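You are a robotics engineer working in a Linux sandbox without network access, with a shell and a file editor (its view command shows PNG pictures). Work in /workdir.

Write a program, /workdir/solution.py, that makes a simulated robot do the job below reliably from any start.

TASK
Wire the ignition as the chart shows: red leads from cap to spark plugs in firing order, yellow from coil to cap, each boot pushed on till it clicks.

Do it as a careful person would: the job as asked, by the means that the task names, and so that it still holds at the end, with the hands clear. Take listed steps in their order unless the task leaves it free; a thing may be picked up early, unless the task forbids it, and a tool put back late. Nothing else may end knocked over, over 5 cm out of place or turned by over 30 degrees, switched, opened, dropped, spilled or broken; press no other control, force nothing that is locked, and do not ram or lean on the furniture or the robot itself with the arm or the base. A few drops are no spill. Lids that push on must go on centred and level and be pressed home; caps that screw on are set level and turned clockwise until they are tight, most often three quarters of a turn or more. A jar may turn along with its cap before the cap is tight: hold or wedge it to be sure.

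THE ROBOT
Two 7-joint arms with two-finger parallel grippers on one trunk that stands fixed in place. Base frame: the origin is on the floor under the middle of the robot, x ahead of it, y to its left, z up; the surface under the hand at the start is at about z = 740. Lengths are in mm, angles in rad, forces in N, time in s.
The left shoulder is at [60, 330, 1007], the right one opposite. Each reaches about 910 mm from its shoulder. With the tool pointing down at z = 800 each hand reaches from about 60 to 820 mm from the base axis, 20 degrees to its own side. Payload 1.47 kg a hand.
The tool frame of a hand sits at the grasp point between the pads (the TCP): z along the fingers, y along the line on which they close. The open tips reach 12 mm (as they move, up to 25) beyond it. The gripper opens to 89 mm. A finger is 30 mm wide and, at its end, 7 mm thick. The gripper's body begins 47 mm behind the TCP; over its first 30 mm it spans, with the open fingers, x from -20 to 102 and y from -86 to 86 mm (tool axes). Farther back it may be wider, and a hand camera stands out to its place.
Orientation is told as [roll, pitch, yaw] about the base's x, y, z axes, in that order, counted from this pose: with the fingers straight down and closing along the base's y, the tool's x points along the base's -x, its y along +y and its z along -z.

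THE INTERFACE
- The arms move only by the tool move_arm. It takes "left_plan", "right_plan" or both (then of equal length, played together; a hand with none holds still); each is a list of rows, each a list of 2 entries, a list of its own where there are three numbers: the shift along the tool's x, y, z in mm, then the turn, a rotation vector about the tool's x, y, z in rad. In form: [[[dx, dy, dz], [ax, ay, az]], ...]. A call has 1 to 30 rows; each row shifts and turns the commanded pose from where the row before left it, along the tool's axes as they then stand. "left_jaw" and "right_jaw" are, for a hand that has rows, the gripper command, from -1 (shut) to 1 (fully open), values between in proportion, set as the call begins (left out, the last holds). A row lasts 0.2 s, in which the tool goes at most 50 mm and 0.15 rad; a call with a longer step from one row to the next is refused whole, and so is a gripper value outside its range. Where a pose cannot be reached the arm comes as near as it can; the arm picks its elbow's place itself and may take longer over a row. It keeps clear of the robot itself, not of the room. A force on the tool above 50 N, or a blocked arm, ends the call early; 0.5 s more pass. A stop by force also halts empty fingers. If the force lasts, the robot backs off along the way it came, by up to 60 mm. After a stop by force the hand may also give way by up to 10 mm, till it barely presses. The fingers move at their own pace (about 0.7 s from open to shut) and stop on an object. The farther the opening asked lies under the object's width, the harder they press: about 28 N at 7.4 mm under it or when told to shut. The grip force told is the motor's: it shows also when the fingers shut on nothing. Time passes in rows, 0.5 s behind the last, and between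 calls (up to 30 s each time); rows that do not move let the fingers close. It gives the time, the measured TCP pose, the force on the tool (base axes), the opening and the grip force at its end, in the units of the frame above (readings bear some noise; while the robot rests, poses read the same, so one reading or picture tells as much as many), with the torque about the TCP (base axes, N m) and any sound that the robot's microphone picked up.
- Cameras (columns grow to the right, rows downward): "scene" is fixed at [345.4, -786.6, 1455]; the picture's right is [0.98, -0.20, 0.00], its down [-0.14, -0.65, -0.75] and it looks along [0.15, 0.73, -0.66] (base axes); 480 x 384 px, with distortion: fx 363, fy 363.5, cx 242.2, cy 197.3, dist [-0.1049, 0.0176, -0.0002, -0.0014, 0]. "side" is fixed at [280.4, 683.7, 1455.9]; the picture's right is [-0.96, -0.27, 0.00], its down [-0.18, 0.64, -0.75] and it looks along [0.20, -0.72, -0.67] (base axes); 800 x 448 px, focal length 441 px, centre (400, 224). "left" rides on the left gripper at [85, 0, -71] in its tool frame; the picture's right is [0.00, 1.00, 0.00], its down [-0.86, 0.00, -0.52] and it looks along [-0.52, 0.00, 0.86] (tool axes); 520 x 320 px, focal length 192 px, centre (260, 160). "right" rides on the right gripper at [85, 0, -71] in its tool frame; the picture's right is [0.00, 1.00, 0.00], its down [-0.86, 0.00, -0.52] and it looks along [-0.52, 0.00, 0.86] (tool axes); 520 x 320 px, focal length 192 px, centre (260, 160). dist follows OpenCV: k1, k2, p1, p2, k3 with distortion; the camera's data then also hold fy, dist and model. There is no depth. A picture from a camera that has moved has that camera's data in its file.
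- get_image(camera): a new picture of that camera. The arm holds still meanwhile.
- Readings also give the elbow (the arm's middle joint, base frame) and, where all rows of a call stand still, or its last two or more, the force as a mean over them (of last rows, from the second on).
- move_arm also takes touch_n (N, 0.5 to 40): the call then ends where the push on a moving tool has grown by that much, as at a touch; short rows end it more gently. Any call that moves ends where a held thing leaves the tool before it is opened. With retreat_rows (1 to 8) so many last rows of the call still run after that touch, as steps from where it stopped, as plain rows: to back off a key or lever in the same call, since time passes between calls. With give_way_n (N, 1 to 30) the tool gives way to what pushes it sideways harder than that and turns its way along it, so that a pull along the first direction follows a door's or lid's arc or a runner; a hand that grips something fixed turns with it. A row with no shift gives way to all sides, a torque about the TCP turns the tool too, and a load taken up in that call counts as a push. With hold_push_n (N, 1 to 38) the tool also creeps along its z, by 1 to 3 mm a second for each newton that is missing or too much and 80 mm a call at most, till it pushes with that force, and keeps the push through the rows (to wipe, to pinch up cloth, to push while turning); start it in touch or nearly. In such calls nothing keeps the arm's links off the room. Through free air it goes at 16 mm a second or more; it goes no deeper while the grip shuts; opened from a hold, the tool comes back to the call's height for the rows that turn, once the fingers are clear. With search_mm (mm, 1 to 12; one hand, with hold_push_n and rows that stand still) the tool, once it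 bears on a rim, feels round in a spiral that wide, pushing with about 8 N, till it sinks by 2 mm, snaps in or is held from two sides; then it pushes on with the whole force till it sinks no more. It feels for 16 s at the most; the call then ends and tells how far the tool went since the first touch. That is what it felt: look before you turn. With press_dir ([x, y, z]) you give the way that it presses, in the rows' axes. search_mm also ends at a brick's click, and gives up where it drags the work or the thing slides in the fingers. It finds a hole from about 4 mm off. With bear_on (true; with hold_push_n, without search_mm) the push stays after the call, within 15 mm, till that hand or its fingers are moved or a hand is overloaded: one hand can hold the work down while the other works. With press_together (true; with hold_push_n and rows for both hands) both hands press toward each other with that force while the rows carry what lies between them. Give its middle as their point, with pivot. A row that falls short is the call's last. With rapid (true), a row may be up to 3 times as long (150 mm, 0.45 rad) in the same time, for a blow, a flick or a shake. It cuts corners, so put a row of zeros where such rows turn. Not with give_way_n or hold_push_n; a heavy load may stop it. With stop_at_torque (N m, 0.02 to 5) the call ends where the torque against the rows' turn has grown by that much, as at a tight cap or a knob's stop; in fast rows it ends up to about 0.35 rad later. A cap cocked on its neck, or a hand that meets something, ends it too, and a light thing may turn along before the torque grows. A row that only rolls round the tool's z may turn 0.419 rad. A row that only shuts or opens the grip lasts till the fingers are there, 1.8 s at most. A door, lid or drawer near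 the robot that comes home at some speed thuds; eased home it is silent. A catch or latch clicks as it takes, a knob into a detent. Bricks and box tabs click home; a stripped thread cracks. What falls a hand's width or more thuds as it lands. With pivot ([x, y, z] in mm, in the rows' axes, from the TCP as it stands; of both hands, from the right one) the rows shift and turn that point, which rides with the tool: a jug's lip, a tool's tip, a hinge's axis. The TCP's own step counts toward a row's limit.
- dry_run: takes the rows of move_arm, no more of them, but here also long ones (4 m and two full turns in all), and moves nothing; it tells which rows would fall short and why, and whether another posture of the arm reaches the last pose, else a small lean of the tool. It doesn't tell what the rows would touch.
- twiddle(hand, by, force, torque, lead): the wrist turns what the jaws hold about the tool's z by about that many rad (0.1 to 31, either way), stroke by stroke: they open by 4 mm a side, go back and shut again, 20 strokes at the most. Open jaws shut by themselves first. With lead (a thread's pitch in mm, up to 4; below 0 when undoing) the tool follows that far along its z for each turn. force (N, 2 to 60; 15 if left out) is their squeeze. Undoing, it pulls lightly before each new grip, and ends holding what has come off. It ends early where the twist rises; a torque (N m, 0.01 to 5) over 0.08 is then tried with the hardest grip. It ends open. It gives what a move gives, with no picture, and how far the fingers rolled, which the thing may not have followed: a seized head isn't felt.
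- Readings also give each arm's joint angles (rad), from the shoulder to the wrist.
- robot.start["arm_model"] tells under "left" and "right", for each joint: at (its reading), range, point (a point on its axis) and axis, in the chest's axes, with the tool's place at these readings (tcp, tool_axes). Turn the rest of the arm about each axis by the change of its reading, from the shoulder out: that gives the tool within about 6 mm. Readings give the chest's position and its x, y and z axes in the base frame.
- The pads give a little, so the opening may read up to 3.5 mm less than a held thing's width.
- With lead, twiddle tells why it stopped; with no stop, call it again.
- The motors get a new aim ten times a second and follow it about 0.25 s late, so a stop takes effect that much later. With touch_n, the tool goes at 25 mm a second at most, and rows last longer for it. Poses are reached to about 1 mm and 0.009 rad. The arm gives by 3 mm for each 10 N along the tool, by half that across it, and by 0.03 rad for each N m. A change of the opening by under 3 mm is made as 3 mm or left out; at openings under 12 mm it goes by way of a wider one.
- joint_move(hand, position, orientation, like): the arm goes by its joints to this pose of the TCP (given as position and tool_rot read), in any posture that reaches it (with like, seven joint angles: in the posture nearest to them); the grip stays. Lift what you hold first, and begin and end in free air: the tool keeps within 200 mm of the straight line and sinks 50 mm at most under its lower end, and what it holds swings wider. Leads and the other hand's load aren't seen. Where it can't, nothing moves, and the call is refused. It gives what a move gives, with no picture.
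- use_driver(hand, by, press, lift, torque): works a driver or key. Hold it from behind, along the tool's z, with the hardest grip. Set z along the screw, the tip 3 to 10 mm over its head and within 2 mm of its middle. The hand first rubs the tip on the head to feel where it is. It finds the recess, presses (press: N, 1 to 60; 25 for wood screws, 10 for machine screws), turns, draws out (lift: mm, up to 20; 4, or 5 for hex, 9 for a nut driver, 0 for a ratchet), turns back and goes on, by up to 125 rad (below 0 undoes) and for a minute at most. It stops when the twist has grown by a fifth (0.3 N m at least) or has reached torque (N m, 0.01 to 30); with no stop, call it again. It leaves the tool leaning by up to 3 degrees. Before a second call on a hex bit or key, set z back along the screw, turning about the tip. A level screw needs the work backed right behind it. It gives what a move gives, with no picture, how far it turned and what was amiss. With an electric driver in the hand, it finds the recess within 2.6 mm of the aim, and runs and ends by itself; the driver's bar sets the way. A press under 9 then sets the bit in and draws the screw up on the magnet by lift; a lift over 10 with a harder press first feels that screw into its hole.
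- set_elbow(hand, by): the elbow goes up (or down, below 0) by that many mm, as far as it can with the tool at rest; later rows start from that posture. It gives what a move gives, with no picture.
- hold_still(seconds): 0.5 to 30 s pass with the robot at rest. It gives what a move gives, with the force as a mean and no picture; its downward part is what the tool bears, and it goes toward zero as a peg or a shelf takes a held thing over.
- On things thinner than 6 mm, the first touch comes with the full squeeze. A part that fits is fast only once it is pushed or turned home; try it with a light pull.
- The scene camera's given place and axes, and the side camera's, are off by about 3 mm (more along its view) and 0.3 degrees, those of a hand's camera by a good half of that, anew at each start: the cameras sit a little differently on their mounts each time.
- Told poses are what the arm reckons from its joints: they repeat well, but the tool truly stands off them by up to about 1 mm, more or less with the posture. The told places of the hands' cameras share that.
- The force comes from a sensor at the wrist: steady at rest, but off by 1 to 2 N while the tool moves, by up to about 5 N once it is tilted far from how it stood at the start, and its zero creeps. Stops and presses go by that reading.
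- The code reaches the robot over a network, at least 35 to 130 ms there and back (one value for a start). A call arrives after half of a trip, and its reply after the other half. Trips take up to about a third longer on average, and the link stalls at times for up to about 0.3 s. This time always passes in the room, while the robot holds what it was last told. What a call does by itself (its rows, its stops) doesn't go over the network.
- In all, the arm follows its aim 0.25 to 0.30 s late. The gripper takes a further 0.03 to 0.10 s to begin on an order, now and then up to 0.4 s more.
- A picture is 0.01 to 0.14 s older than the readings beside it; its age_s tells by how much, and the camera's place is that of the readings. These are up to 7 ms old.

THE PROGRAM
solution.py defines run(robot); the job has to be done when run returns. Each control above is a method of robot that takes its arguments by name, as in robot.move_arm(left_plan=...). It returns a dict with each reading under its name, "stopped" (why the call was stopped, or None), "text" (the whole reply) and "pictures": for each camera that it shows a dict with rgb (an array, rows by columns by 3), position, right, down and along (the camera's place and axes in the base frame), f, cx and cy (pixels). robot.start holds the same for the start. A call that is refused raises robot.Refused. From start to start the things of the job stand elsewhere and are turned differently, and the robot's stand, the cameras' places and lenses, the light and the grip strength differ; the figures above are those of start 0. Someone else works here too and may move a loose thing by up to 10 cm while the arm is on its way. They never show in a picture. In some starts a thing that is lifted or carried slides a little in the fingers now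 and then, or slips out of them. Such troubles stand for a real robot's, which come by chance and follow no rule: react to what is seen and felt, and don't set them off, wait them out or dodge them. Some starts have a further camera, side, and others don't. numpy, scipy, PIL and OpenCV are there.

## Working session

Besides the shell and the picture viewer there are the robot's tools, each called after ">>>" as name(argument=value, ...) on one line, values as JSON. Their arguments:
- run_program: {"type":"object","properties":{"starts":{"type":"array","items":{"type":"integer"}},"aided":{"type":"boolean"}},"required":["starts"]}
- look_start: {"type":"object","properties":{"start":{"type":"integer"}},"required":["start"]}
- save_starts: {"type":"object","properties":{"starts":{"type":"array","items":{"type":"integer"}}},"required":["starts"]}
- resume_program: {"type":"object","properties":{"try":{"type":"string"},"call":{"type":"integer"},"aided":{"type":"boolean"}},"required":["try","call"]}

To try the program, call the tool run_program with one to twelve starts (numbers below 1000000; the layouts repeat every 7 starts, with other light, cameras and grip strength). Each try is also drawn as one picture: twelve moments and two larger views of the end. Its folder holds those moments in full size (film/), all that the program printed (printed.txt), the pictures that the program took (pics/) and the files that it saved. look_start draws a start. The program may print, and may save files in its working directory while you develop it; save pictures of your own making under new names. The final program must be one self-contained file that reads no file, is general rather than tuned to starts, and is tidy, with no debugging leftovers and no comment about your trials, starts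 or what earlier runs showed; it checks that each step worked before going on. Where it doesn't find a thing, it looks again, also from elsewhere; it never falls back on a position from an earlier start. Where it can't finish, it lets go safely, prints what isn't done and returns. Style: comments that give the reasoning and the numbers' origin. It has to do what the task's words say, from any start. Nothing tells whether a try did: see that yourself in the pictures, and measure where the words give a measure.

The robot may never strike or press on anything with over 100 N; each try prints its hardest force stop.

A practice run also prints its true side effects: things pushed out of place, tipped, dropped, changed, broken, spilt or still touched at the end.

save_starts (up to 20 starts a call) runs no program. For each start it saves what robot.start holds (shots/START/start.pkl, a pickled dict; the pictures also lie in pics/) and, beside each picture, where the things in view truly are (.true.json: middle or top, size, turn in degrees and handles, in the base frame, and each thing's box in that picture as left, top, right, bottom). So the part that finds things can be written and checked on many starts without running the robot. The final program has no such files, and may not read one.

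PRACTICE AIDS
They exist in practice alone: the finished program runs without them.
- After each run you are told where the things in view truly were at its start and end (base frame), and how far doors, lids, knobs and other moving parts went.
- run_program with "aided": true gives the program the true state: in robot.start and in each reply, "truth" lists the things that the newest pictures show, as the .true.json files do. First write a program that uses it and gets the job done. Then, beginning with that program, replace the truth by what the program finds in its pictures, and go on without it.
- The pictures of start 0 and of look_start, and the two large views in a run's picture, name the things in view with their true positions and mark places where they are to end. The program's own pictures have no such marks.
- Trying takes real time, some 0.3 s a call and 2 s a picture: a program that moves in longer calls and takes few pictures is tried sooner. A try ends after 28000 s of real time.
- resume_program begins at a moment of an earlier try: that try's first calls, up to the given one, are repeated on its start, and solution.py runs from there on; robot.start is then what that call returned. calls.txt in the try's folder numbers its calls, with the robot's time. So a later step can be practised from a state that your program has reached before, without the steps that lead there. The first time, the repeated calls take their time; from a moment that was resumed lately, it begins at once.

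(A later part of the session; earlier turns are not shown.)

View /workdir/v/z.png

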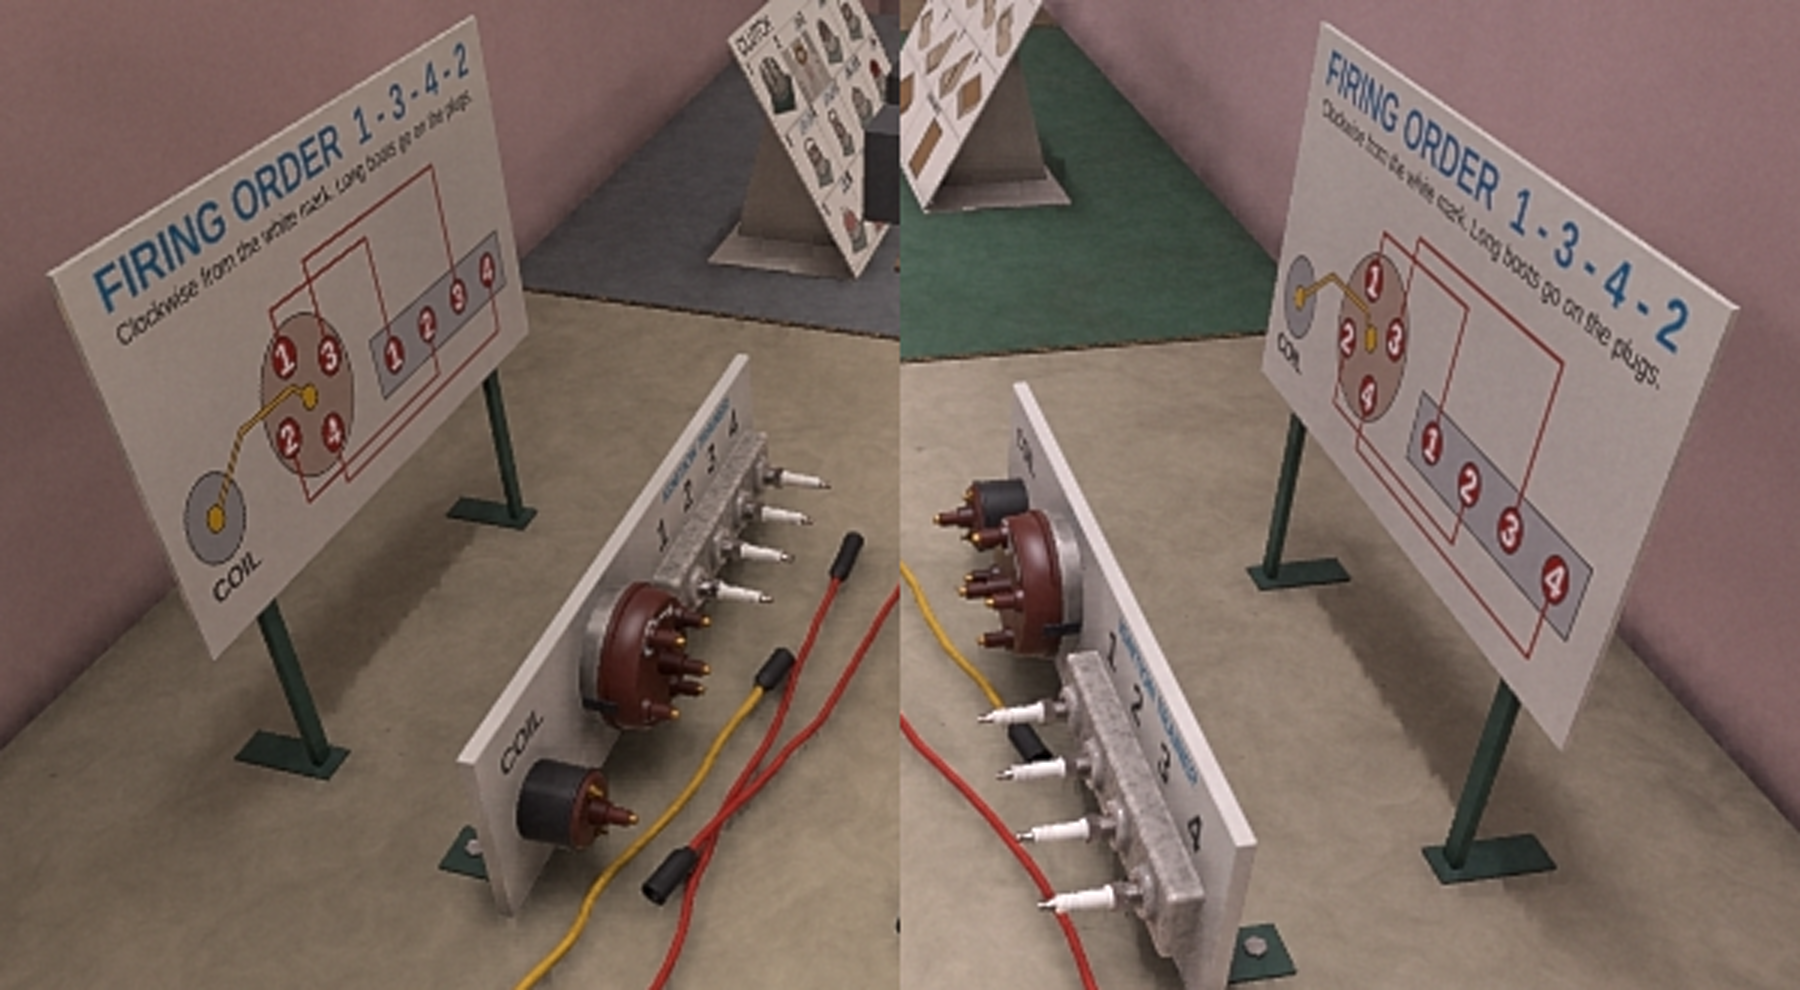

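```bash
cd /workdir; cat > tri.py <<'E'
import pickle,numpy as np
def ray(p,u,v):
    d=p['along']+p['right']*(u-p['cx'])/p['f']+p['down']*(v-p['cy'])/p['f']
    return np.array(p['position'],float),d/np.linalg.norm(d)
def tri(rs):
    A=np.zeros((3,3));b=np.zeros(3)
    for o,d in rs:
        M=np.eye(3)-np.outer(d,d);A+=M;b+=M@o
    x=np.linalg.solve(A,b)
    return x,[float(np.linalg.norm(np.cross(x-o,d))) for o,d in rs]
if __name__=='__main__':
    P=pickle.load(open('shots/0/start.pkl','rb'))['pictures']
    s=lambda u,v:ray(P['side'],u/3+120,v/3)
    print('plug4',tri([s(828,484),ray(P['right'],218,166),ray(P['left'],103,169)]))
    print('plug1',tri([s(770,598),ray(P['right'],298,166),ray(P['left'],167,170)]))
    print('coil',tri([s(636,818),ray(P['right'],417,167),ray(P['left'],259,174)]))
    print('corner',tri([s(742,355),ray(P['right'],189,228),ray(P['left'],72,219)]))
    print('corner',tri([s(465,762),ray(P['right'],461,228),ray(P['left'],282,221)]))
E
python3 tri.py
```

```text
plug4 (array([ 558.8402906 , -258.51026952,  802.43243541]), [0.5866166657504583, 2.6351669830275326, 2.586988150877357])
plug1 (array([559.97573852, -91.48395031, 801.26650155]), [2.2043504511644008, 2.3045508514665993, 2.568616061292224])
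coil (array([567.64955164, 155.99480177, 803.38304735]), [2.1920243753026374, 4.2063226348470995, 2.0486884290196135])
corner (array([ 650.01029165, -310.2850645 ,  888.49020444]), [1.815544937611529, 1.425115419240943, 2.4727326774362153])
corner (array([646.37750036, 213.07004245, 891.98276806]), [0.4740417870946453, 2.267375340270443, 2.716449357805223])
```

```bash
cd /workdir; cat > lib0.py <<'E'
import pickle, time
import numpy as np, cv2
from scipy.spatial.transform import Rotation as Rot
np.set_printoptions(precision=2, suppress=True, linewidth=150)
R0 = np.diag([-1., 1., -1.])
def rpy(r): return Rot.from_euler('xyz', r).as_matrix() @ R0
def ori(yaw=0., lean=0., roll=0.):
    # lean: fingers tip forward; yaw about base z; roll about the tool's z
    return (Rot.from_euler('z', yaw, degrees=True) * Rot.from_euler('y', -lean, degrees=True)).as_matrix() @ R0 @ Rot.from_euler('z', roll, degrees=True).as_matrix()
class Bot:
    def __init__(s, robot):
        s.r = robot; s.last = robot.start; s.n = 0
    def pose(s, h): return np.array(s.last[h+'_position'], float), rpy(s.last[h+'_tool_rot'])
    def rows(s, h, p, R, n=None, step=45., turn=0.14):
        p0, Ra = s.pose(h)
        rv = Rot.from_matrix(Ra.T @ R).as_rotvec()
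        if n is None: n = int(max(1, np.ceil(np.linalg.norm(p-p0)/step), np.ceil(np.linalg.norm(rv)/turn)))
        out = []
        for i in range(n):
            Ri = Ra @ Rot.from_rotvec(rv*i/n).as_matrix()
            out.append([(Ri.T @ (p-p0)/n).tolist(), (rv/n).tolist()])
        return out
    def go(s, h, p, R, jaw=None, n=None, step=45., **kw):
        p = np.array(p, float)
        rows = s.rows(h, p, R, n, step)
        a = {h+'_plan': rows}
        if jaw is not None: a[h+'_jaw'] = jaw
        s.last = s.r.move_arm(**a, **kw)
        q, Q = s.pose(h)
        print('go', h, p, '->', q, 'rot err', Rot.from_matrix(Q.T@R).as_rotvec()*57.3, s.last['stopped'], 'F', s.last[h+'_wrist_force'], 'gap', s.last[h+'_finger_gap'], 't', s.last['time_s'])
        return s.last
    def pic(s, cam, name=None):
        r = s.r.get_image(camera=cam)
        p = dict(r['pictures'][cam]); p['state'] = {k: v for k, v in s.last.items() if k not in ('pictures',)}
        if name: pickle.dump(p, open(name+'.pkl', 'wb'))
        return p
E
cat > exp1.py <<'E'
def run(robot):
    b = Bot(robot)
    r = b.go('left', [380, 330, 1050], ori(0, 0))
    print(r.keys()); print(r['text']); print(r['pictures'].keys())
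    b.pic('left', 'a0')
    k = 0
    for p, R in [([450, -170, 950], ori(0, 0)), ([500, -170, 860], ori(0, 20)), ([500, -170, 850], ori(0, 45)), ([500, -100, 850], ori(0, 45)),
                 ([500, -20, 870], ori(0, 45)), ([500, 30, 880], ori(0, 45)), ([520, 30, 860], ori(0, 30)), ([520, 30, 860], ori(0, 0)), ([560, 30, 920], ori(0, -20)), ([520, 130, 850], ori(0, 30)), ([540, -20, 850], ori(40, 20)), ([540, -170, 850], ori(40, 20)), ([590, -170, 870], ori(0, -20)), ([450,0,1000], ori(0,50))]:
        b.go('right', p, R)
        print(b.last['right_joint angles'])
        b.pic('right', 'r%d' % k); k += 1
    b.go('right', [450,-100,950], ori(0,0), jaw=-0.55)
    b.pic('right', 'r%d' % k); k += 1
    b.pic('side', 's'); b.pic('scene', 'sc')
E
cat lib0.py exp1.py > solution.py
```

```text
(no output)
```

>>> run_program(starts=[0])

```text
start 0: the program ran to its end; ended at 27 s after 34 calls; force stops 0; side effects: none; picture: runs/002_start0/film.png
truly, at the start (base frame, mm): red plug lead middle [321.0, 55.0, 745.0]; short boot middle [326.0, 315.0, 750.0], turned 179.0 degrees; long boot middle [315.0, -214.0, 749.0], turned -1.0 degrees; red plug lead middle [376.0, -128.0, 745.0]; short boot middle [380.0, 132.0, 750.0], turned 179.0 degrees; long boot middle [372.0, -397.0, 749.0], turned -1.0 degrees; red plug lead middle [530.0, 45.0, 745.0]; short boot middle [528.0, 305.0, 750.0], turned 179.0 degrees; long boot middle [529.0, -225.0, 749.0], turned 0.0 degrees; red plug lead middle [489.0, -101.0, 745.0]; short boot middle [549.0, 151.0, 750.0], turned -29.0 degrees; long boot middle [432.0, -364.0, 749.0], turned 168.0 degrees; yellow coil lead middle [579.0, 119.0, 745.0]; short boot middle [613.0, 301.0, 750.0], turned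 -9.0 degrees; short boot middle [546.0, -63.0, 750.0], turned 167.0 degrees
truly, at the end (base frame, mm): red plug lead middle [321.0, 55.0, 745.0]; short boot middle [326.0, 315.0, 750.0], turned 179.0 degrees; long boot middle [315.0, -214.0, 749.0], turned -1.0 degrees; red plug lead middle [376.0, -128.0, 745.0]; short boot middle [380.0, 132.0, 750.0], turned 179.0 degrees; long boot middle [372.0, -397.0, 749.0], turned -1.0 degrees; red plug lead middle [530.0, 45.0, 745.0]; short boot middle [528.0, 305.0, 750.0], turned 179.0 degrees; long boot middle [529.0, -225.0, 749.0], turned 0.0 degrees; red plug lead middle [489.0, -101.0, 745.0]; short boot middle [549.0, 151.0, 750.0], turned -29.0 degrees; long boot middle [432.0, -364.0, 749.0], turned 168.0 degrees; yellow coil lead middle [579.0, 119.0, 745.0]; short boot middle [613.0, 301.0, 750.0], turned -9.0 degrees; short boot middle [546.0, -63.0, 750.0], turned 167.0 degrees
 [ 450. -170.  950.] -> [ 450.2 -170.7  950.6] rot err [-0.11 -0.11  0.  ] None F [0.2, -0.1, 0.3] gap 88.8 t 2.8
[1.482, -0.278, -1.026, 2.232, -0.271, 1.073, -2.536]
go right [ 500. -170.  860.] -> [ 499.8 -169.4  860.5] rot err [-0.04 -0.29 -0.11] None F [0.0, 0.0, -0.1] gap 88.8 t 4.0
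[1.491, 0.009, -1.129, 2.494, -0.346, 0.34, -2.47]
go right [ 500. -170.  850.] -> [ 500.3 -169.2  848.6] rot err [ 0.28  0.32 -0.12] None F [-0.1, -0.6, 0.0] gap 88.8 t 5.5
[1.477, 0.098, -1.138, 2.473, -2.19, 0.211, -0.634]
go right [ 500. -100.  850.] -> [499.2 -99.7 850.5] rot err [-0.11  0.32 -0.  ] None F [-0.1, -0.7, 0.0] gap 88.8 t 6.8
[1.562, 0.222, -1.073, 2.402, -1.836, 0.208, -0.805]
go right [500. -20. 870.] -> [500.5 -20.4 869.4] rot err [-0.08 -0.31 -0.08] None F [-0.1, -0.7, 0.2] gap 88.8 t 7.8
[1.611, 0.295, -0.976, 2.3, -1.335, 0.258, -1.159]
go right [500.  30. 880.] -> [500.7  29.  880.6] rot err [-0.08 -0.19 -0.08] None F [0.2, -0.7, 0.2] gap 88.8 t 8.8
[1.571, 0.34, -0.846, 2.197, -1.119, 0.33, -1.302]
go right [520.  30. 860.] -> [519.   30.9 859.5] rot err [-0.14  0.02  0.45] None F [-0.3, -0.2, 0.2] gap 88.8 t 9.9
[1.187, 0.363, -0.487, 2.1, -0.531, 0.377, -1.927]
go right [520.  30. 860.] -> [520.8  30.7 860.5] rot err [0.52 0.29 0.23] None F [0.4, -0.1, 0.2] gap 88.8 t 11.4
[0.78, 0.487, -0.138, 1.705, 0.084, 0.946, -2.534]
go right [560.  30. 920.] -> [560.   30.  920.3] rot err [-0.08  0.18 -0.11] None F [0.2, 0.6, 0.2] gap 88.8 t 12.7
[0.593, 0.908, -0.098, 0.808, 0.248, 1.73, -2.616]
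go right [520. 130. 850.] -> [521.  128.9 849.7] rot err [-0.37 -0.44 -0.25] None F [0.0, -0.4, -0.1] gap 88.8 t 15.5
[1.246, 0.595, -0.443, 1.775, -0.333, 0.517, -1.957]
go right [540. -20. 850.] -> [539.5 -19.  850. ] rot err [-0.1   0.23  0.21] None F [0.0, -0.4, 0.3] gap 88.8 t 18.2
[0.031, 0.356, 0.532, 2.138, -0.323, 0.36, -3.056]
go right [ 540. -170.  850.] -> [ 540.6 -170.2  849.8] rot err [-0.1   0.23  0.21] None F [0.4, -0.4, 0.3] gap 88.8 t 19.8
[-1.0, 0.485, 1.251, 2.332, -0.731, 0.421, -3.061]
go right [ 590. -170.  870.] -> [ 589.5 -169.9  869.6] rot err [ 0.1  -0.28 -0.27] None F [0.2, 0.0, 0.1] gap 88.8 t 22.0
[-0.332, 0.874, 0.916, 1.337, -0.49, 1.553, -2.555]
go right [ 450.    0. 1000.] -> [450.   -1.1 999.8] rot err [0.17 0.08 0.  ] None F [0.1, -0.8, 0.3] gap 88.8 t 24.5
[-0.503, -0.681, 1.29, 2.457, -0.033, 0.283, -2.187]
go right [ 450. -100.  950.] -> [449.  -99.5 950.4] rot err [ 0.06 -0.11  0.11] None F [0.4, 0.1, 0.2] gap 19.6 t 26.5
```

```bash
cd /workdir; ls runs/002_start0 runs/002_start0/pics; head -c 3000 runs/002_start0/printed.txt; head -20 runs/002_start0/calls.txt
cat > mont.py <<'E'
import sys,cv2,numpy as np,pickle
def load(f):
    return cv2.cvtColor(pickle.load(open(f,'rb'))['rgb'],cv2.COLOR_RGB2BGR) if f.endswith('pkl') else cv2.imread(f)
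def mont(fs,out,cols=3,s=1,crop=None,rot=False):
    ims=[]
    for f in fs:
        im=load(f) if isinstance(f,str) else f
        if crop: im=im[crop[1]:crop[3],crop[0]:crop[2]]
        if rot: im=im[::-1,::-1]
        im=cv2.resize(im,None,fx=s,fy=s,interpolation=cv2.INTER_CUBIC)
        if isinstance(f,str): cv2.putText(im,f.split('/')[-1][:-4],(3,14),0,0.5,(0,255,255),1)
        ims.append(im)
    h=max(i.shape[0] for i in ims);w=max(i.shape[1] for i in ims)
    ims=[cv2.copyMakeBorder(i,0,h-i.shape[0],0,w-i.shape[1],0) for i in ims]
    while len(ims)%cols: ims.append(ims[0]*0)
    cv2.imwrite(out,np.vstack([np.hstack(ims[i:i+cols]) for i in range(0,len(ims),cols)]))
if __name__=='__main__':
    mont(sys.argv[4:],sys.argv[1],int(sys.argv[2]),float(sys.argv[3]))
E
python3 mont.py v/m.png 3 1 $(for i in $(seq 0 14); do echo runs/002_start0/r$i.pkl; done)
```

```text
runs/002_start0:
a0.pkl
calls.txt
film
film.png
pics
printed.txt
r0.pkl
r1.pkl
r10.pkl
r11.pkl
r12.pkl
r13.pkl
r14.pkl
r2.pkl
r3.pkl
r4.pkl
r5.pkl
r6.pkl
r7.pkl
r8.pkl
r9.pkl
s.pkl
sc.pkl
solution.py

runs/002_start0/pics:
000_left.json
000_left.png
000_right.json
000_right.png
000_scene.json
000_scene.png
000_side.json
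000_side.png
002_left.json
002_left.png
004_right.json
004_right.png
006_right.json
006_right.png
009_right.json
009_right.png
011_right.json
011_right.png
013_right.json
013_right.png
015_right.json
015_right.png
017_right.json
017_right.png
020_right.json
020_right.png
022_right.json
022_right.png
024_right.json
024_right.png
027_right.json
027_right.png
029_right.json
029_right.png
031_right.json
031_right.png
034_right.json
034_right.png
036_right.json
036_right.png
037_side.json
037_side.png
038_scene.json
038_scene.png
go left [ 380.  330. 1050.] -> [ 379.7  329.7 1049.3] rot err [-0.11 -0.11  0.  ] None F [-0.3, -0.2, 0.4] gap 88.8 t 1.6
dict_keys(['stopped', 'text', 'time_s', 'left_position', 'left_tool_rot', 'left_wrist_force', 'left_wrist_torque', 'left_finger_gap', 'left_gripper_force', 'left_joint angles', 'left_elbow', 'right_position', 'right_tool_rot', 'right_wrist_force', 'right_wrist_torque', 'right_finger_gap', 'right_gripper_force', 'right_joint angles', 'right_elbow', "left joints allow a turn about the tool's z of", 'chest position', 'chest axes', 'pictures'])
time_s: 1.6
left_position: [379.7, 329.7, 1049.3]
left_tool_rot: [-0.002, 0.002, 0.0]
left_wrist_force: [-0.3, -0.2, 0.4]
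left_wrist_torque: [0.01, -0.04, 0.0]
left_finger_gap: 88.8
left_gripper_force: 0.0
left_joint angles: [0.894, -0.73, -0.637, 2.285, -0.407, 1.487, -2.717]
left_elbow: [-17.9, 476.9, 1253.9]
right_position: [430.0, -171.8, 1067.1]
right_tool_rot: [0.0, 0.0, 0.0]
right_wrist_force: [0.3, 0.0, 0.1]
right_wrist_torque: [0.0, 0.04, 0.0]
right_finger_gap: 88.8
right_gripper_force: 0.0
right_joint angles: [1.449, -0.435, -0.846, 2.012, -0.323, 1.435, -2.445]
right_elbow: [88.1, -425.8, 1287.2]
left joints allow a turn about the tool's z of: [1.396, -6.283]
chest position: [-0.1, -0.2, 1007.0]
chest axes: [[1.0, 0.0, 0.0], [0.0, 1.0, 0.0001], [0.0, -0.0001, 1.0]]
dict_keys([])
go right [ 450. -170.  950.] -> [ 450.2 -170.7  950.6] rot err [-0.11 -0.11  0.  ] None F [0.2, -0.1, 0.3] gap 88.8 t 2.8
[1.482, -0.278, -1.026, 2.232, -0.271, 1.073, -2.536]
go right [ 500. -170.  860.] -> [ 499.8 -169.4  860.5] rot err [-0.04 -0.29 -0.11] None F [0.0, 0.0, -0.1] gap 88.8 t 4.0
[1.491, 0.009, -1.129, 2.494, -0.346, 0.34, -2.47]
go right [ 500. -170.  850.] -> [ 500.3 -169.2  848.6] rot err [ 0.28  0.32 -0.12] None F [-0.1, -0.6, 0.0] gap 88.8 t 5.5
[1.477, 0.098, -1.138, 2.473, -2.19, 0.211, -0.634]
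go right [ 500. -100.  850.] -> [499.2 -99.7 850.5] rot err [-0.11  0.32 -0.  ] None F [-0.1, -0.7, 0.0] gap 88.8 t 6.8
[1.562, 0.222, -1.073, 2.402, -1.836, 0.208, -0.805]
go right [500. -20. 870.] -> [500.5 -20.4 869.4] rot err [-0.08 -0.31 -0.08] None F [-0.1, -0.7, 0.2] gap 88.8 t 7.8
[1.611, 0.295, -0.976, 2.3, -1.335, 0.258, -1.159]
go right [500.  30. 880.] -> [500.7  29.  880.6] rot err [-0.08 -0.19 -0.08] None F [0.2, -0.7, 0.2] gap 88.8 t 8.8
[1.571, 0.34, -0.846, 2.197, -1.119, 0.33, -1.302]
go right [520.  30. 860.] -> [519.   30.9 859.5] rot err [-0.14  0.02  0.45] None F [-0.3, -0.2, 0.2] gap 88.8 t 9.9
[1.187, 0.363, -0.487, 2.1, -0.531, 0.377, -1.927]
go right [520.  30. 860.] -> [520.8  30.7 860.5] rot err [0.52 0.29 0.23] None F [0.4, -0.1, 0.2] gap 88.8 t 11.4
[0.78, 0.487, -0.138, 1.705, 0.084, 0.946, -2.534]
go right [560.  30. 920.] -> [560.   30.  920.3] rot err [-0.08  0.18 -0.11] None F [0.2, 0.6, 0.2] gap 88.8 t 12.7
[0.593, 0.908, -0.098, 0.808, 0.248, 1.73, -2.616]
go right [520. 130. 850.] -> [521.  128.9 849.7] rot err [-0.37 -0.44 -0.25] None F [0.0, -0.4, -0.11 1.6 s move_arm
2 1.6 s get_image
3 2.8 s move_arm
4 2.9 s get_image
5 4.0 s move_arm
6 4.1 s get_image
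7 5.5 s move_arm
8 5.6 s get_image
9 6.8 s move_arm
10 6.8 s get_image
11 7.8 s move_arm
12 7.9 s get_image
13 8.8 s move_arm
14 8.9 s get_image
15 9.9 s move_arm
16 9.9 s get_image
17 11.4 s move_arm
18 11.5 s get_image
19 12.7 s move_arm
20 12.7 s get_image
```

View /workdir/v/m.png

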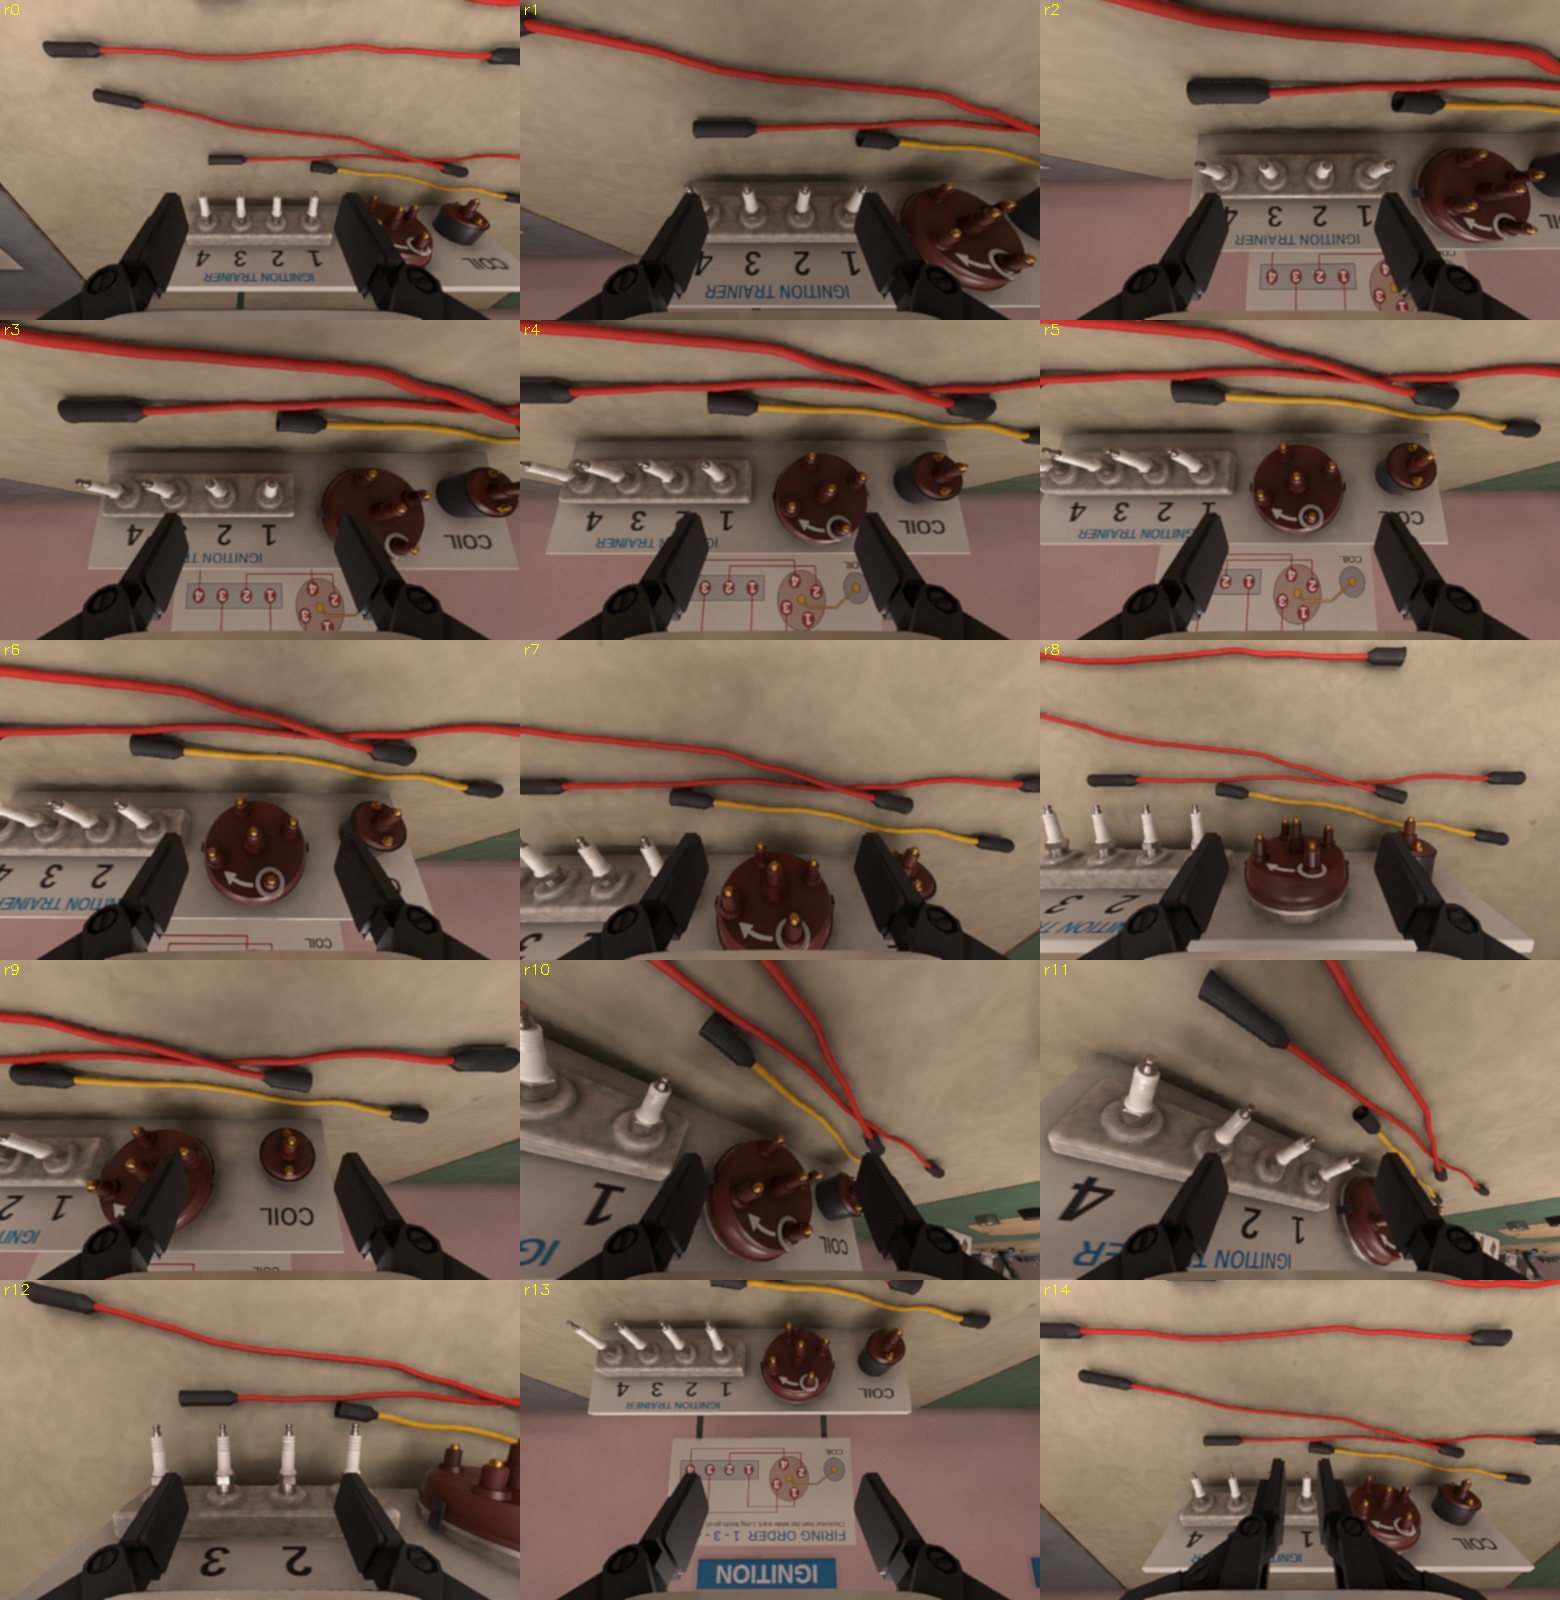

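```bash
cd /workdir; python3 -c "
from mont import *
d='runs/002_start0/'
def c(n,x,y,w=130,h=130,s=4):
    im=load(d+n+'.pkl')[y:y+h,x:x+w]
    im=cv2.resize(im,None,fx=s,fy=s,interpolation=cv2.INTER_CUBIC)
    im=np.clip(255*(im/255.)**0.75,0,255).astype(np.uint8)
    cv2.putText(im,f'{n} {x},{y}',(3,14),0,0.5,(0,255,255),1);return im
mont([c('r6',190,145),c('r7',190,190),c('r8',195,165),c('r10',180,170),c('r9',225,140),c('r12',140,110),c('r11',50,80),c('r11',150,0),c('r10',150,30)],'v/m.png',3)
"
```

```text
(no output)
```

View /workdir/v/m.png

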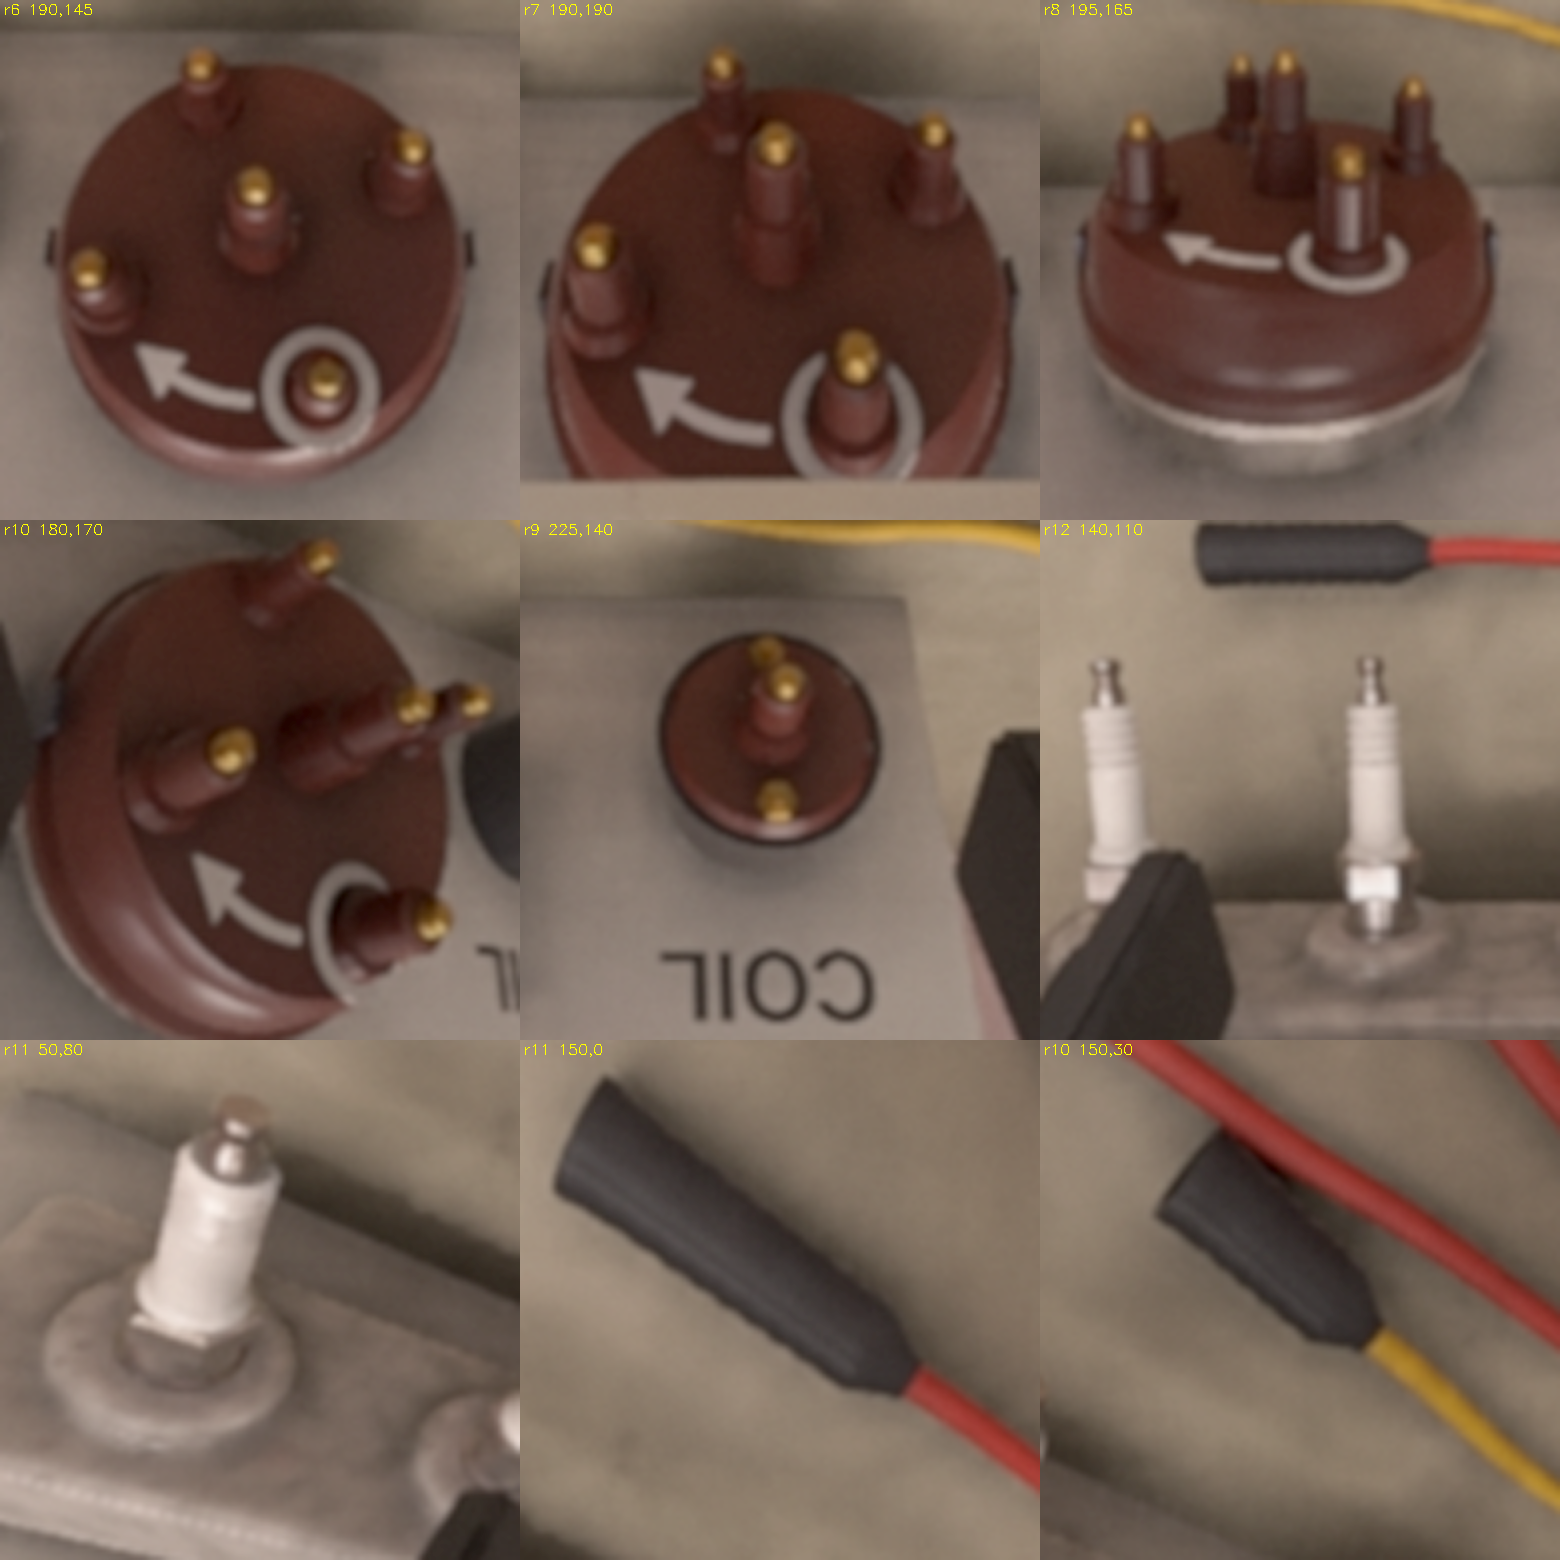

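```bash
cd /workdir; cat > t2.py <<'E'
from tri import *
np.set_printoptions(precision=1,suppress=True)
d='runs/002_start0/'
L=lambda n:pickle.load(open(d+n+'.pkl','rb'))
off={'r6':(190,145,0,0),'r7':(190,190,520,0),'r8':(195,165,1040,0),'r10':(180,170,0,520),'r9':(225,140,520,520),'r12':(140,110,1040,520),'r11':(50,80,0,1040)}
def z(n,X,Y):
    x,y,a,b=off[n];return ray(L(n),x+(X-a)/4,y+(Y-b)/4)
def m(n,X,Y):
    k=int(n[1:]);return ray(L(n),X-520*(k%3)+.5,Y-320*(k//3)+.5)
def show(name,rs):
    x,e=tri(rs);print(name,x,np.array(e));return x
c=show('centre',[z('r6',255,187),z('r7',777,145),z('r8',1287,63),z('r10',414,706)])
t=[show('t1',[z('r6',326,380),z('r7',857,358),z('r8',1350,162),z('r10',432,920)]),
show('t3',[z('r6',89,271),z('r7',596,246),z('r8',1139,128),z('r10',232,751)]),
show('t4',[z('r6',200,67),z('r7',722,66),z('r8',1241,65),z('r10',322,558)]),
show('t2',[z('r6',413,149),z('r7',935,132),z('r8',1414,89),z('r10',476,702)])]
for a in t: print(a-c,np.hypot(*(a-c)[1:]),np.degrees(np.arctan2((a-c)[1],(a-c)[2])))
show('ring',[z('r6',320,388),z('r7',852,425),z('r8',1347,260)])
show('arrow',[z('r6',137,345),z('r7',636,368),z('r8',1163,234),z('r10',192,855)])
show('coil',[z('r9',787,684),m('r6',398,820),m('r8',1411,820),m('r5',1429,462)])
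show('p3tip',[z('r12',1369,660),m('r11',1247,1110),m('r1',748,189),m('r6',-0,0)][:3])
show('p4tip',[z('r12',1105,660),z('r11',243,1108),m('r1',690,189)])
show('p1tip',[m('r12',355,1426),m('r10',662,1082),m('r1',863,189),m('r6',120,803)])
show('p2tip',[m('r12',289,1426),m('r1',805,189),m('r6',51,803)])
show('p4 ins',[z('r12',1108,706),z('r11',231,1168)])
show('p4 base',[z('r12',1125,865),z('r11',195,1305)])
p=L('r6');print({k:v for k,v in p.items() if k not in('rgb','state')},p['state']['right_position'],p['state']['right_tool_rot'])
E
python3 t2.py
```

```text
centre [562.6  25.7 824.8] [0.5 0.3 0.4 0.5]
t1 [574.2  40.  860.5] [0.2 0.3 0.4 0.3]
t3 [574.6  -9.8 839.3] [0.  0.2 0.5 0.4]
t4 [574.5  11.  789.9] [0.2 0.8 0.3 0.7]
t2 [574.5  61.3 810.9] [0.3 0.7 0.7 0.6]
[11.7 14.3 35.7] 38.444019981901555 21.824785137421124
[ 12.  -35.5  14.5] 38.3370581302962 -67.84854031526002
[ 11.9 -14.7 -34.9] 37.83093355908918 -157.1572977696126
[ 12.   35.5 -13.9] 38.149899834762664 111.2927665258075
ring [597.7  40.  860.2] [0.6 0.8 0.6]
arrow [596.3  -2.3 851.2] [0.5 0.3 0.8 0.2]
coil [568.  155.6 807.1] [4.1 3.4 1.1 1.2]
p3tip [ 552.4 -201.2  804.9] [1.3 2.4 2.6]
p4tip [ 551.5 -256.5  804.2] [0.7 3.1 3.7]
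p1tip [554.  -89.5 804.1] [1.4 1.7 0.4 1.8]
p2tip [ 552.9 -144.8  804.9] [0.5 0.4 0.4]
p4 ins [ 561.1 -258.3  803.2] [0.2 0.2]
p4 base [ 597.4 -258.4  802.6] [0. 0.]
{'position': array([409.1,  30. , 878.3]), 'right': array([-0.,  1., -0.]), 'down': array([0.5, 0. , 0.9]), 'along': array([ 0.9,  0. , -0.5]), 'f': 192.2, 'cx': 260.0, 'cy': 160.0, 'age_s': 0.04} [519.0, 30.9, 859.5] [-0.007, -0.524, 0.009]
```

```bash
cd /workdir; cat > lib1.py <<'E'
import pickle, time
import numpy as np, cv2
from scipy.spatial.transform import Rotation as Rot
np.set_printoptions(precision=1, suppress=True, linewidth=150)
R0 = np.diag([-1., 1., -1.])
def rpy(r): return Rot.from_euler('xyz', r).as_matrix() @ R0
def ori(yaw, lean):
    return (Rot.from_euler('z', yaw, degrees=True) * Rot.from_euler('y', -lean, degrees=True)).as_matrix() @ np.diag([1., -1., -1.])
def jaw(gap): return float(np.clip(gap/88.8*2-1, -1, 1))
class Bot:
    def __init__(s, robot):
        s.r = robot; s.last = robot.start
        s.yl = {}
        for h in ('left', 'right'):
            R = s.pose(h)[1]
            y = np.degrees(np.arctan2(R[0,1], -R[1,1]))
            if abs(y) > 170: y = -180 if h == 'left' else 180
            s.yl[h] = (y, np.degrees(np.arctan2(R[2,0], -R[2,2])))
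    def pose(s, h): return np.array(s.last[h+'_position'], float), rpy(s.last[h+'_tool_rot'])
    def go(s, h, p, yaw=None, lean=None, gap=None, n=None, step=45., quiet=False, **kw):
        p = np.array(p, float); p0, Ra = s.pose(h); y0, l0 = s.yl[h]
        yaw = y0 if yaw is None else yaw; lean = l0 if lean is None else lean
        if n is None: n = int(max(1, np.ceil(np.linalg.norm(p-p0)/step), np.ceil(np.hypot(yaw-y0, lean-l0)/7.6)))
        rows = []; Rp = Ra
        for i in range(1, n+1):
            Ri = ori(y0+(yaw-y0)*i/n, l0+(lean-l0)*i/n)
            rows.append([(Rp.T @ (p-p0)/n).tolist(), Rot.from_matrix(Rp.T@Ri).as_rotvec().tolist()]); Rp = Ri
        for i in range(0, n, 30):
            a = {h+'_plan': rows[i:i+30]}
            if gap is not None: a[h+'_jaw'] = jaw(gap)
            s.last = s.r.move_arm(**a, **kw)
        s.yl[h] = (yaw, lean)
        if not quiet: s.say(h, p)
        return s.last
    def rel(s, h, d, n=1, still=0, gap=None, **kw):
        R = s.pose(h)[1]
        a = {h+'_plan': [[(R.T@np.array(d, float)/n).tolist(), [0,0,0]]]*n + [[[0,0,0],[0,0,0]]]*still}
        if gap is not None: a[h+'_jaw'] = jaw(gap)
        s.last = s.r.move_arm(**a, **kw); s.say(h, np.array(d, float)); return s.last
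    def say(s, h, p=None):
        q, Q = s.pose(h); L = s.last
        extra = {k: v for k, v in L.items() if not k.startswith(('left', 'right', 'chest', 'pictures', 'text', 'truth', 'time_s', 'stopped'))}
        print(h[0], p, '->', q, 're', Rot.from_matrix(Q.T@ori(*s.yl[h])).as_rotvec()*57.3, L['stopped'] or '', 'F', L[h+'_wrist_force'], 'T', L[h+'_wrist_torque'], 'gap', L[h+'_finger_gap'], L[h+'_gripper_force'], 't', L['time_s'], extra or '')
    def pic(s, cam, name=None):
        r = s.r.get_image(camera=cam)
        p = dict(r['pictures'][cam]); p['state'] = {k: v for k, v in s.last.items() if k not in ('pictures',)}
        p['truth'] = s.truth = r.get('truth')
        if name: pickle.dump(p, open(name+'.pkl', 'wb'))
        return p
    def near(s, p):
        t = s.truth['things'] if isinstance(s.truth, dict) else s.truth
        t = min((x for x in t if 'boot' in x['name']), key=lambda x: np.linalg.norm(np.array(x['centre'])-p))
        print('   truth', t['name'], t['centre'], t['yaw'], t['tilt']); return t
E
cat > exp2.py <<'E'
def run(robot):
    b = Bot(robot)
    b.go('right', [400, -330, 1000], 0, 30)
    print(b.last['right_joint angles'])
    b.go('left', [380, 120, 900], 90, 45, gap=45)
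    print(b.last['left_joint angles'])
    b.pic('left', 'a0')
    b.go('right', [500, 20, 830], 150, 60) if 0 else None
    b.go('left', [380, 115, 800]); b.pic('left', 'a1')
    b.rel('left', [0,0,0]); b.rel('left', [0,0,0]); b.rel('left', [0.5,0,0]); b.rel('left', [0.5,0,0]); b.rel('left', [-1,0,0])
    b.rel('left', [0,0,-45], n=6, touch_n=4); print(b.last['text'])
    b.pic('left', 'a2'); b.pic('side', 's2')
    b.rel('left', [0,0,6])
    b.rel('left', [0,0,0], gap=24)
    b.rel('left', [0,0,-10], n=4, touch_n=3)
    b.rel('left', [0,0,2.5])
    b.rel('left', [0,0,0], gap=0)
    b.pic('left', 'a3'); b.near(b.pose('left')[0])
    b.rel('left', [0,0,100], n=5)
    b.pic('left', 'a4'); b.near(b.pose('left')[0])
    b.go('left', [480, 11, 830], 0, 45)
    print(b.last['left_joint angles'])
    b.pic('left', 'a5'); b.near(b.pose('left')[0])
    b.go('right', [480, -120, 800], 90, 70)
    print(b.last['right_joint angles'])
    b.pic('right', 'b5'); b.pic('side', 's5'); b.pic('scene', 'c5')
E
cat lib1.py exp2.py > solution.py
```

```text
(no output)
```

>>> run_program(starts=[0], aided=true)

```text
start 0: the program ran to its end; ended at 35 s after 28 calls; force stops 0; side effects: ig lead1 a is still touched; picture: runs/003_start0/film.png
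truly, at the start (base frame, mm): red plug lead middle [321.0, 55.0, 745.0]; short boot middle [326.0, 315.0, 750.0], turned 179.0 degrees; long boot middle [315.0, -214.0, 749.0], turned -1.0 degrees; red plug lead middle [376.0, -128.0, 745.0]; short boot middle [380.0, 132.0, 750.0], turned 179.0 degrees; long boot middle [372.0, -397.0, 749.0], turned -1.0 degrees; red plug lead middle [530.0, 45.0, 745.0]; short boot middle [528.0, 305.0, 750.0], turned 179.0 degrees; long boot middle [529.0, -225.0, 749.0], turned 0.0 degrees; red plug lead middle [489.0, -101.0, 745.0]; short boot middle [549.0, 151.0, 750.0], turned -29.0 degrees; long boot middle [432.0, -364.0, 749.0], turned 168.0 degrees; yellow coil lead middle [579.0, 119.0, 745.0]; short boot middle [613.0, 301.0, 750.0], turned -9.0 degrees; short boot middle [546.0, -63.0, 750.0], turned 167.0 degrees
truly, at the end (base frame, mm): red plug lead middle [321.0, 55.0, 745.0]; short boot middle [326.0, 315.0, 750.0], turned 179.0 degrees; long boot middle [315.0, -214.0, 749.0], turned -1.0 degrees; red plug lead middle [371.0, -147.0, 761.0]; short boot middle [498.0, 11.0, 808.0], turned 83.0 degrees; long boot middle [375.0, -402.0, 749.0], turned -170.0 degrees; red plug lead middle [530.0, 45.0, 745.0]; short boot middle [528.0, 305.0, 750.0], turned 179.0 degrees; long boot middle [529.0, -225.0, 749.0], turned 0.0 degrees; red plug lead middle [489.0, -101.0, 745.0]; short boot middle [549.0, 151.0, 750.0], turned -29.0 degrees; long boot middle [432.0, -364.0, 749.0], turned 168.0 degrees; yellow coil lead middle [579.0, 119.0, 745.0]; short boot middle [613.0, 301.0, 750.0], turned -9.0 degrees; short boot middle [546.0, -63.0, 750.0], turned 167.0 degrees
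ked; the commanded pose now lies on the row's line, as far along as the tool got F [-0.5, 0.4, 0.5] T [-0.04, 0.07, -0.01] gap 45.1 0.3 t 21.6 
time_s: 21.6
left_position: [380.5, 115.6, 767.1]
left_tool_rot: [0.002, 0.782, -1.564]
left_wrist_force: [-0.5, 0.4, 0.5]
left_wrist_torque: [-0.04, 0.07, -0.01]
left_finger_gap: 45.1
left_gripper_force: 0.3
left_joint angles: [-1.253, -1.033, 2.016, 2.039, 0.368, 1.216, 2.07]
left_elbow: [23.0, 64.9, 1137.8]
right_position: [399.7, -329.8, 999.7]
right_tool_rot: [0.002, 0.525, 3.142]
right_wrist_force: [0.0, -0.1, 0.2]
right_wrist_torque: [0.0, 0.01, 0.01]
right_finger_gap: 88.8
right_gripper_force: 0.0
right_joint angles: [0.155, -0.906, -0.154, 2.847, -0.216, 0.679, 0.161]
right_elbow: [-135.0, -369.0, 1228.9]
left joints allow a turn about the tool's z of: [5.76, -1.396]
chest position: [-0.1, -0.1, 1007.0]
chest axes: [[1.0, 0.0, 0.0], [0.0, 1.0, 0.0], [0.0, 0.0, 1.0]]
stopped in row 6 (left hand): the force on the tool changed by as much as was asked; the commanded pose now lies on the row's line, as far along as the tool got
l [0. 0. 6.] -> [380.4 115.1 773.1] re [-0.1  0.3  0.4]  F [-0.6, 0.8, -0.6] T [-0.04, -0.01, -0.05] gap 45.1 0.1 t 22.5 
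l [0. 0. 0.] -> [380.4 115.1 773.1] re [-0.1  0.3  0.4]  F [-0.4, 0.9, -0.5] T [-0.05, 0.01, -0.03] gap 24.0 0.2 t 23.5 
l [  0.   0. -10.] -> [380.6 114.6 768.5] re [-0.1  0.3  0.3] stopped in row 4 (left hand): the force on the tool changed by as much as was asked; the commanded pose now lies on the row's line, as far along as the tool got F [-0.4, 1.0, 0.0] T [-0.05, 0.03, -0.03] gap 24.0 0.5 t 24.8 
l [0.  0.  2.5] -> [380.3 115.2 770.8] re [-0.2  0.3  0.4]  F [-0.3, 1.1, -0.3] T [-0.08, 0.01, -0.03] gap 24.0 0.0 t 25.6 
l [0. 0. 0.] -> [380.4 115.  770.9] re [0.  0.3 0.3]  F [-0.4, 0.7, -0.4] T [-0.07, 0.0, -0.05] gap 13.2 28.3 t 26.5 
   truth short boot [381.0, 132.0, 750.0] 175.0 90
l [  0.   0. 100.] -> [380.3 115.4 870.9] re [0.  0.3 0.3]  F [-0.5, 0.4, -0.8] T [0.0, -0.01, -0.05] gap 13.2 28.0 t 28.2 
   truth short boot [381.0, 133.0, 850.0] 173.0 90
l [480.  11. 830.] -> [480.4  10.3 829.3] re [-0.1  0.3  0.1]  F [0.3, 0.3, 0.3] T [-0.06, 0.13, 0.01] gap 13.2 28.0 t 31.2 
[-1.168, -0.724, 1.932, 2.456, -0.195, -0.087, 1.239]
   truth short boot [498.0, 10.0, 808.0] 84.0 90
r [ 480. -120.  800.] -> [ 480.  -119.4  799.4] re [ 0.  -0.2  0.2]  F [0.4, 0.3, 0.0] T [0.05, 0.01, -0.08] gap 88.8 0.1 t 34.4 
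[1.834, -1.541, -1.951, 2.349, -0.449, 0.475, -1.536]
```

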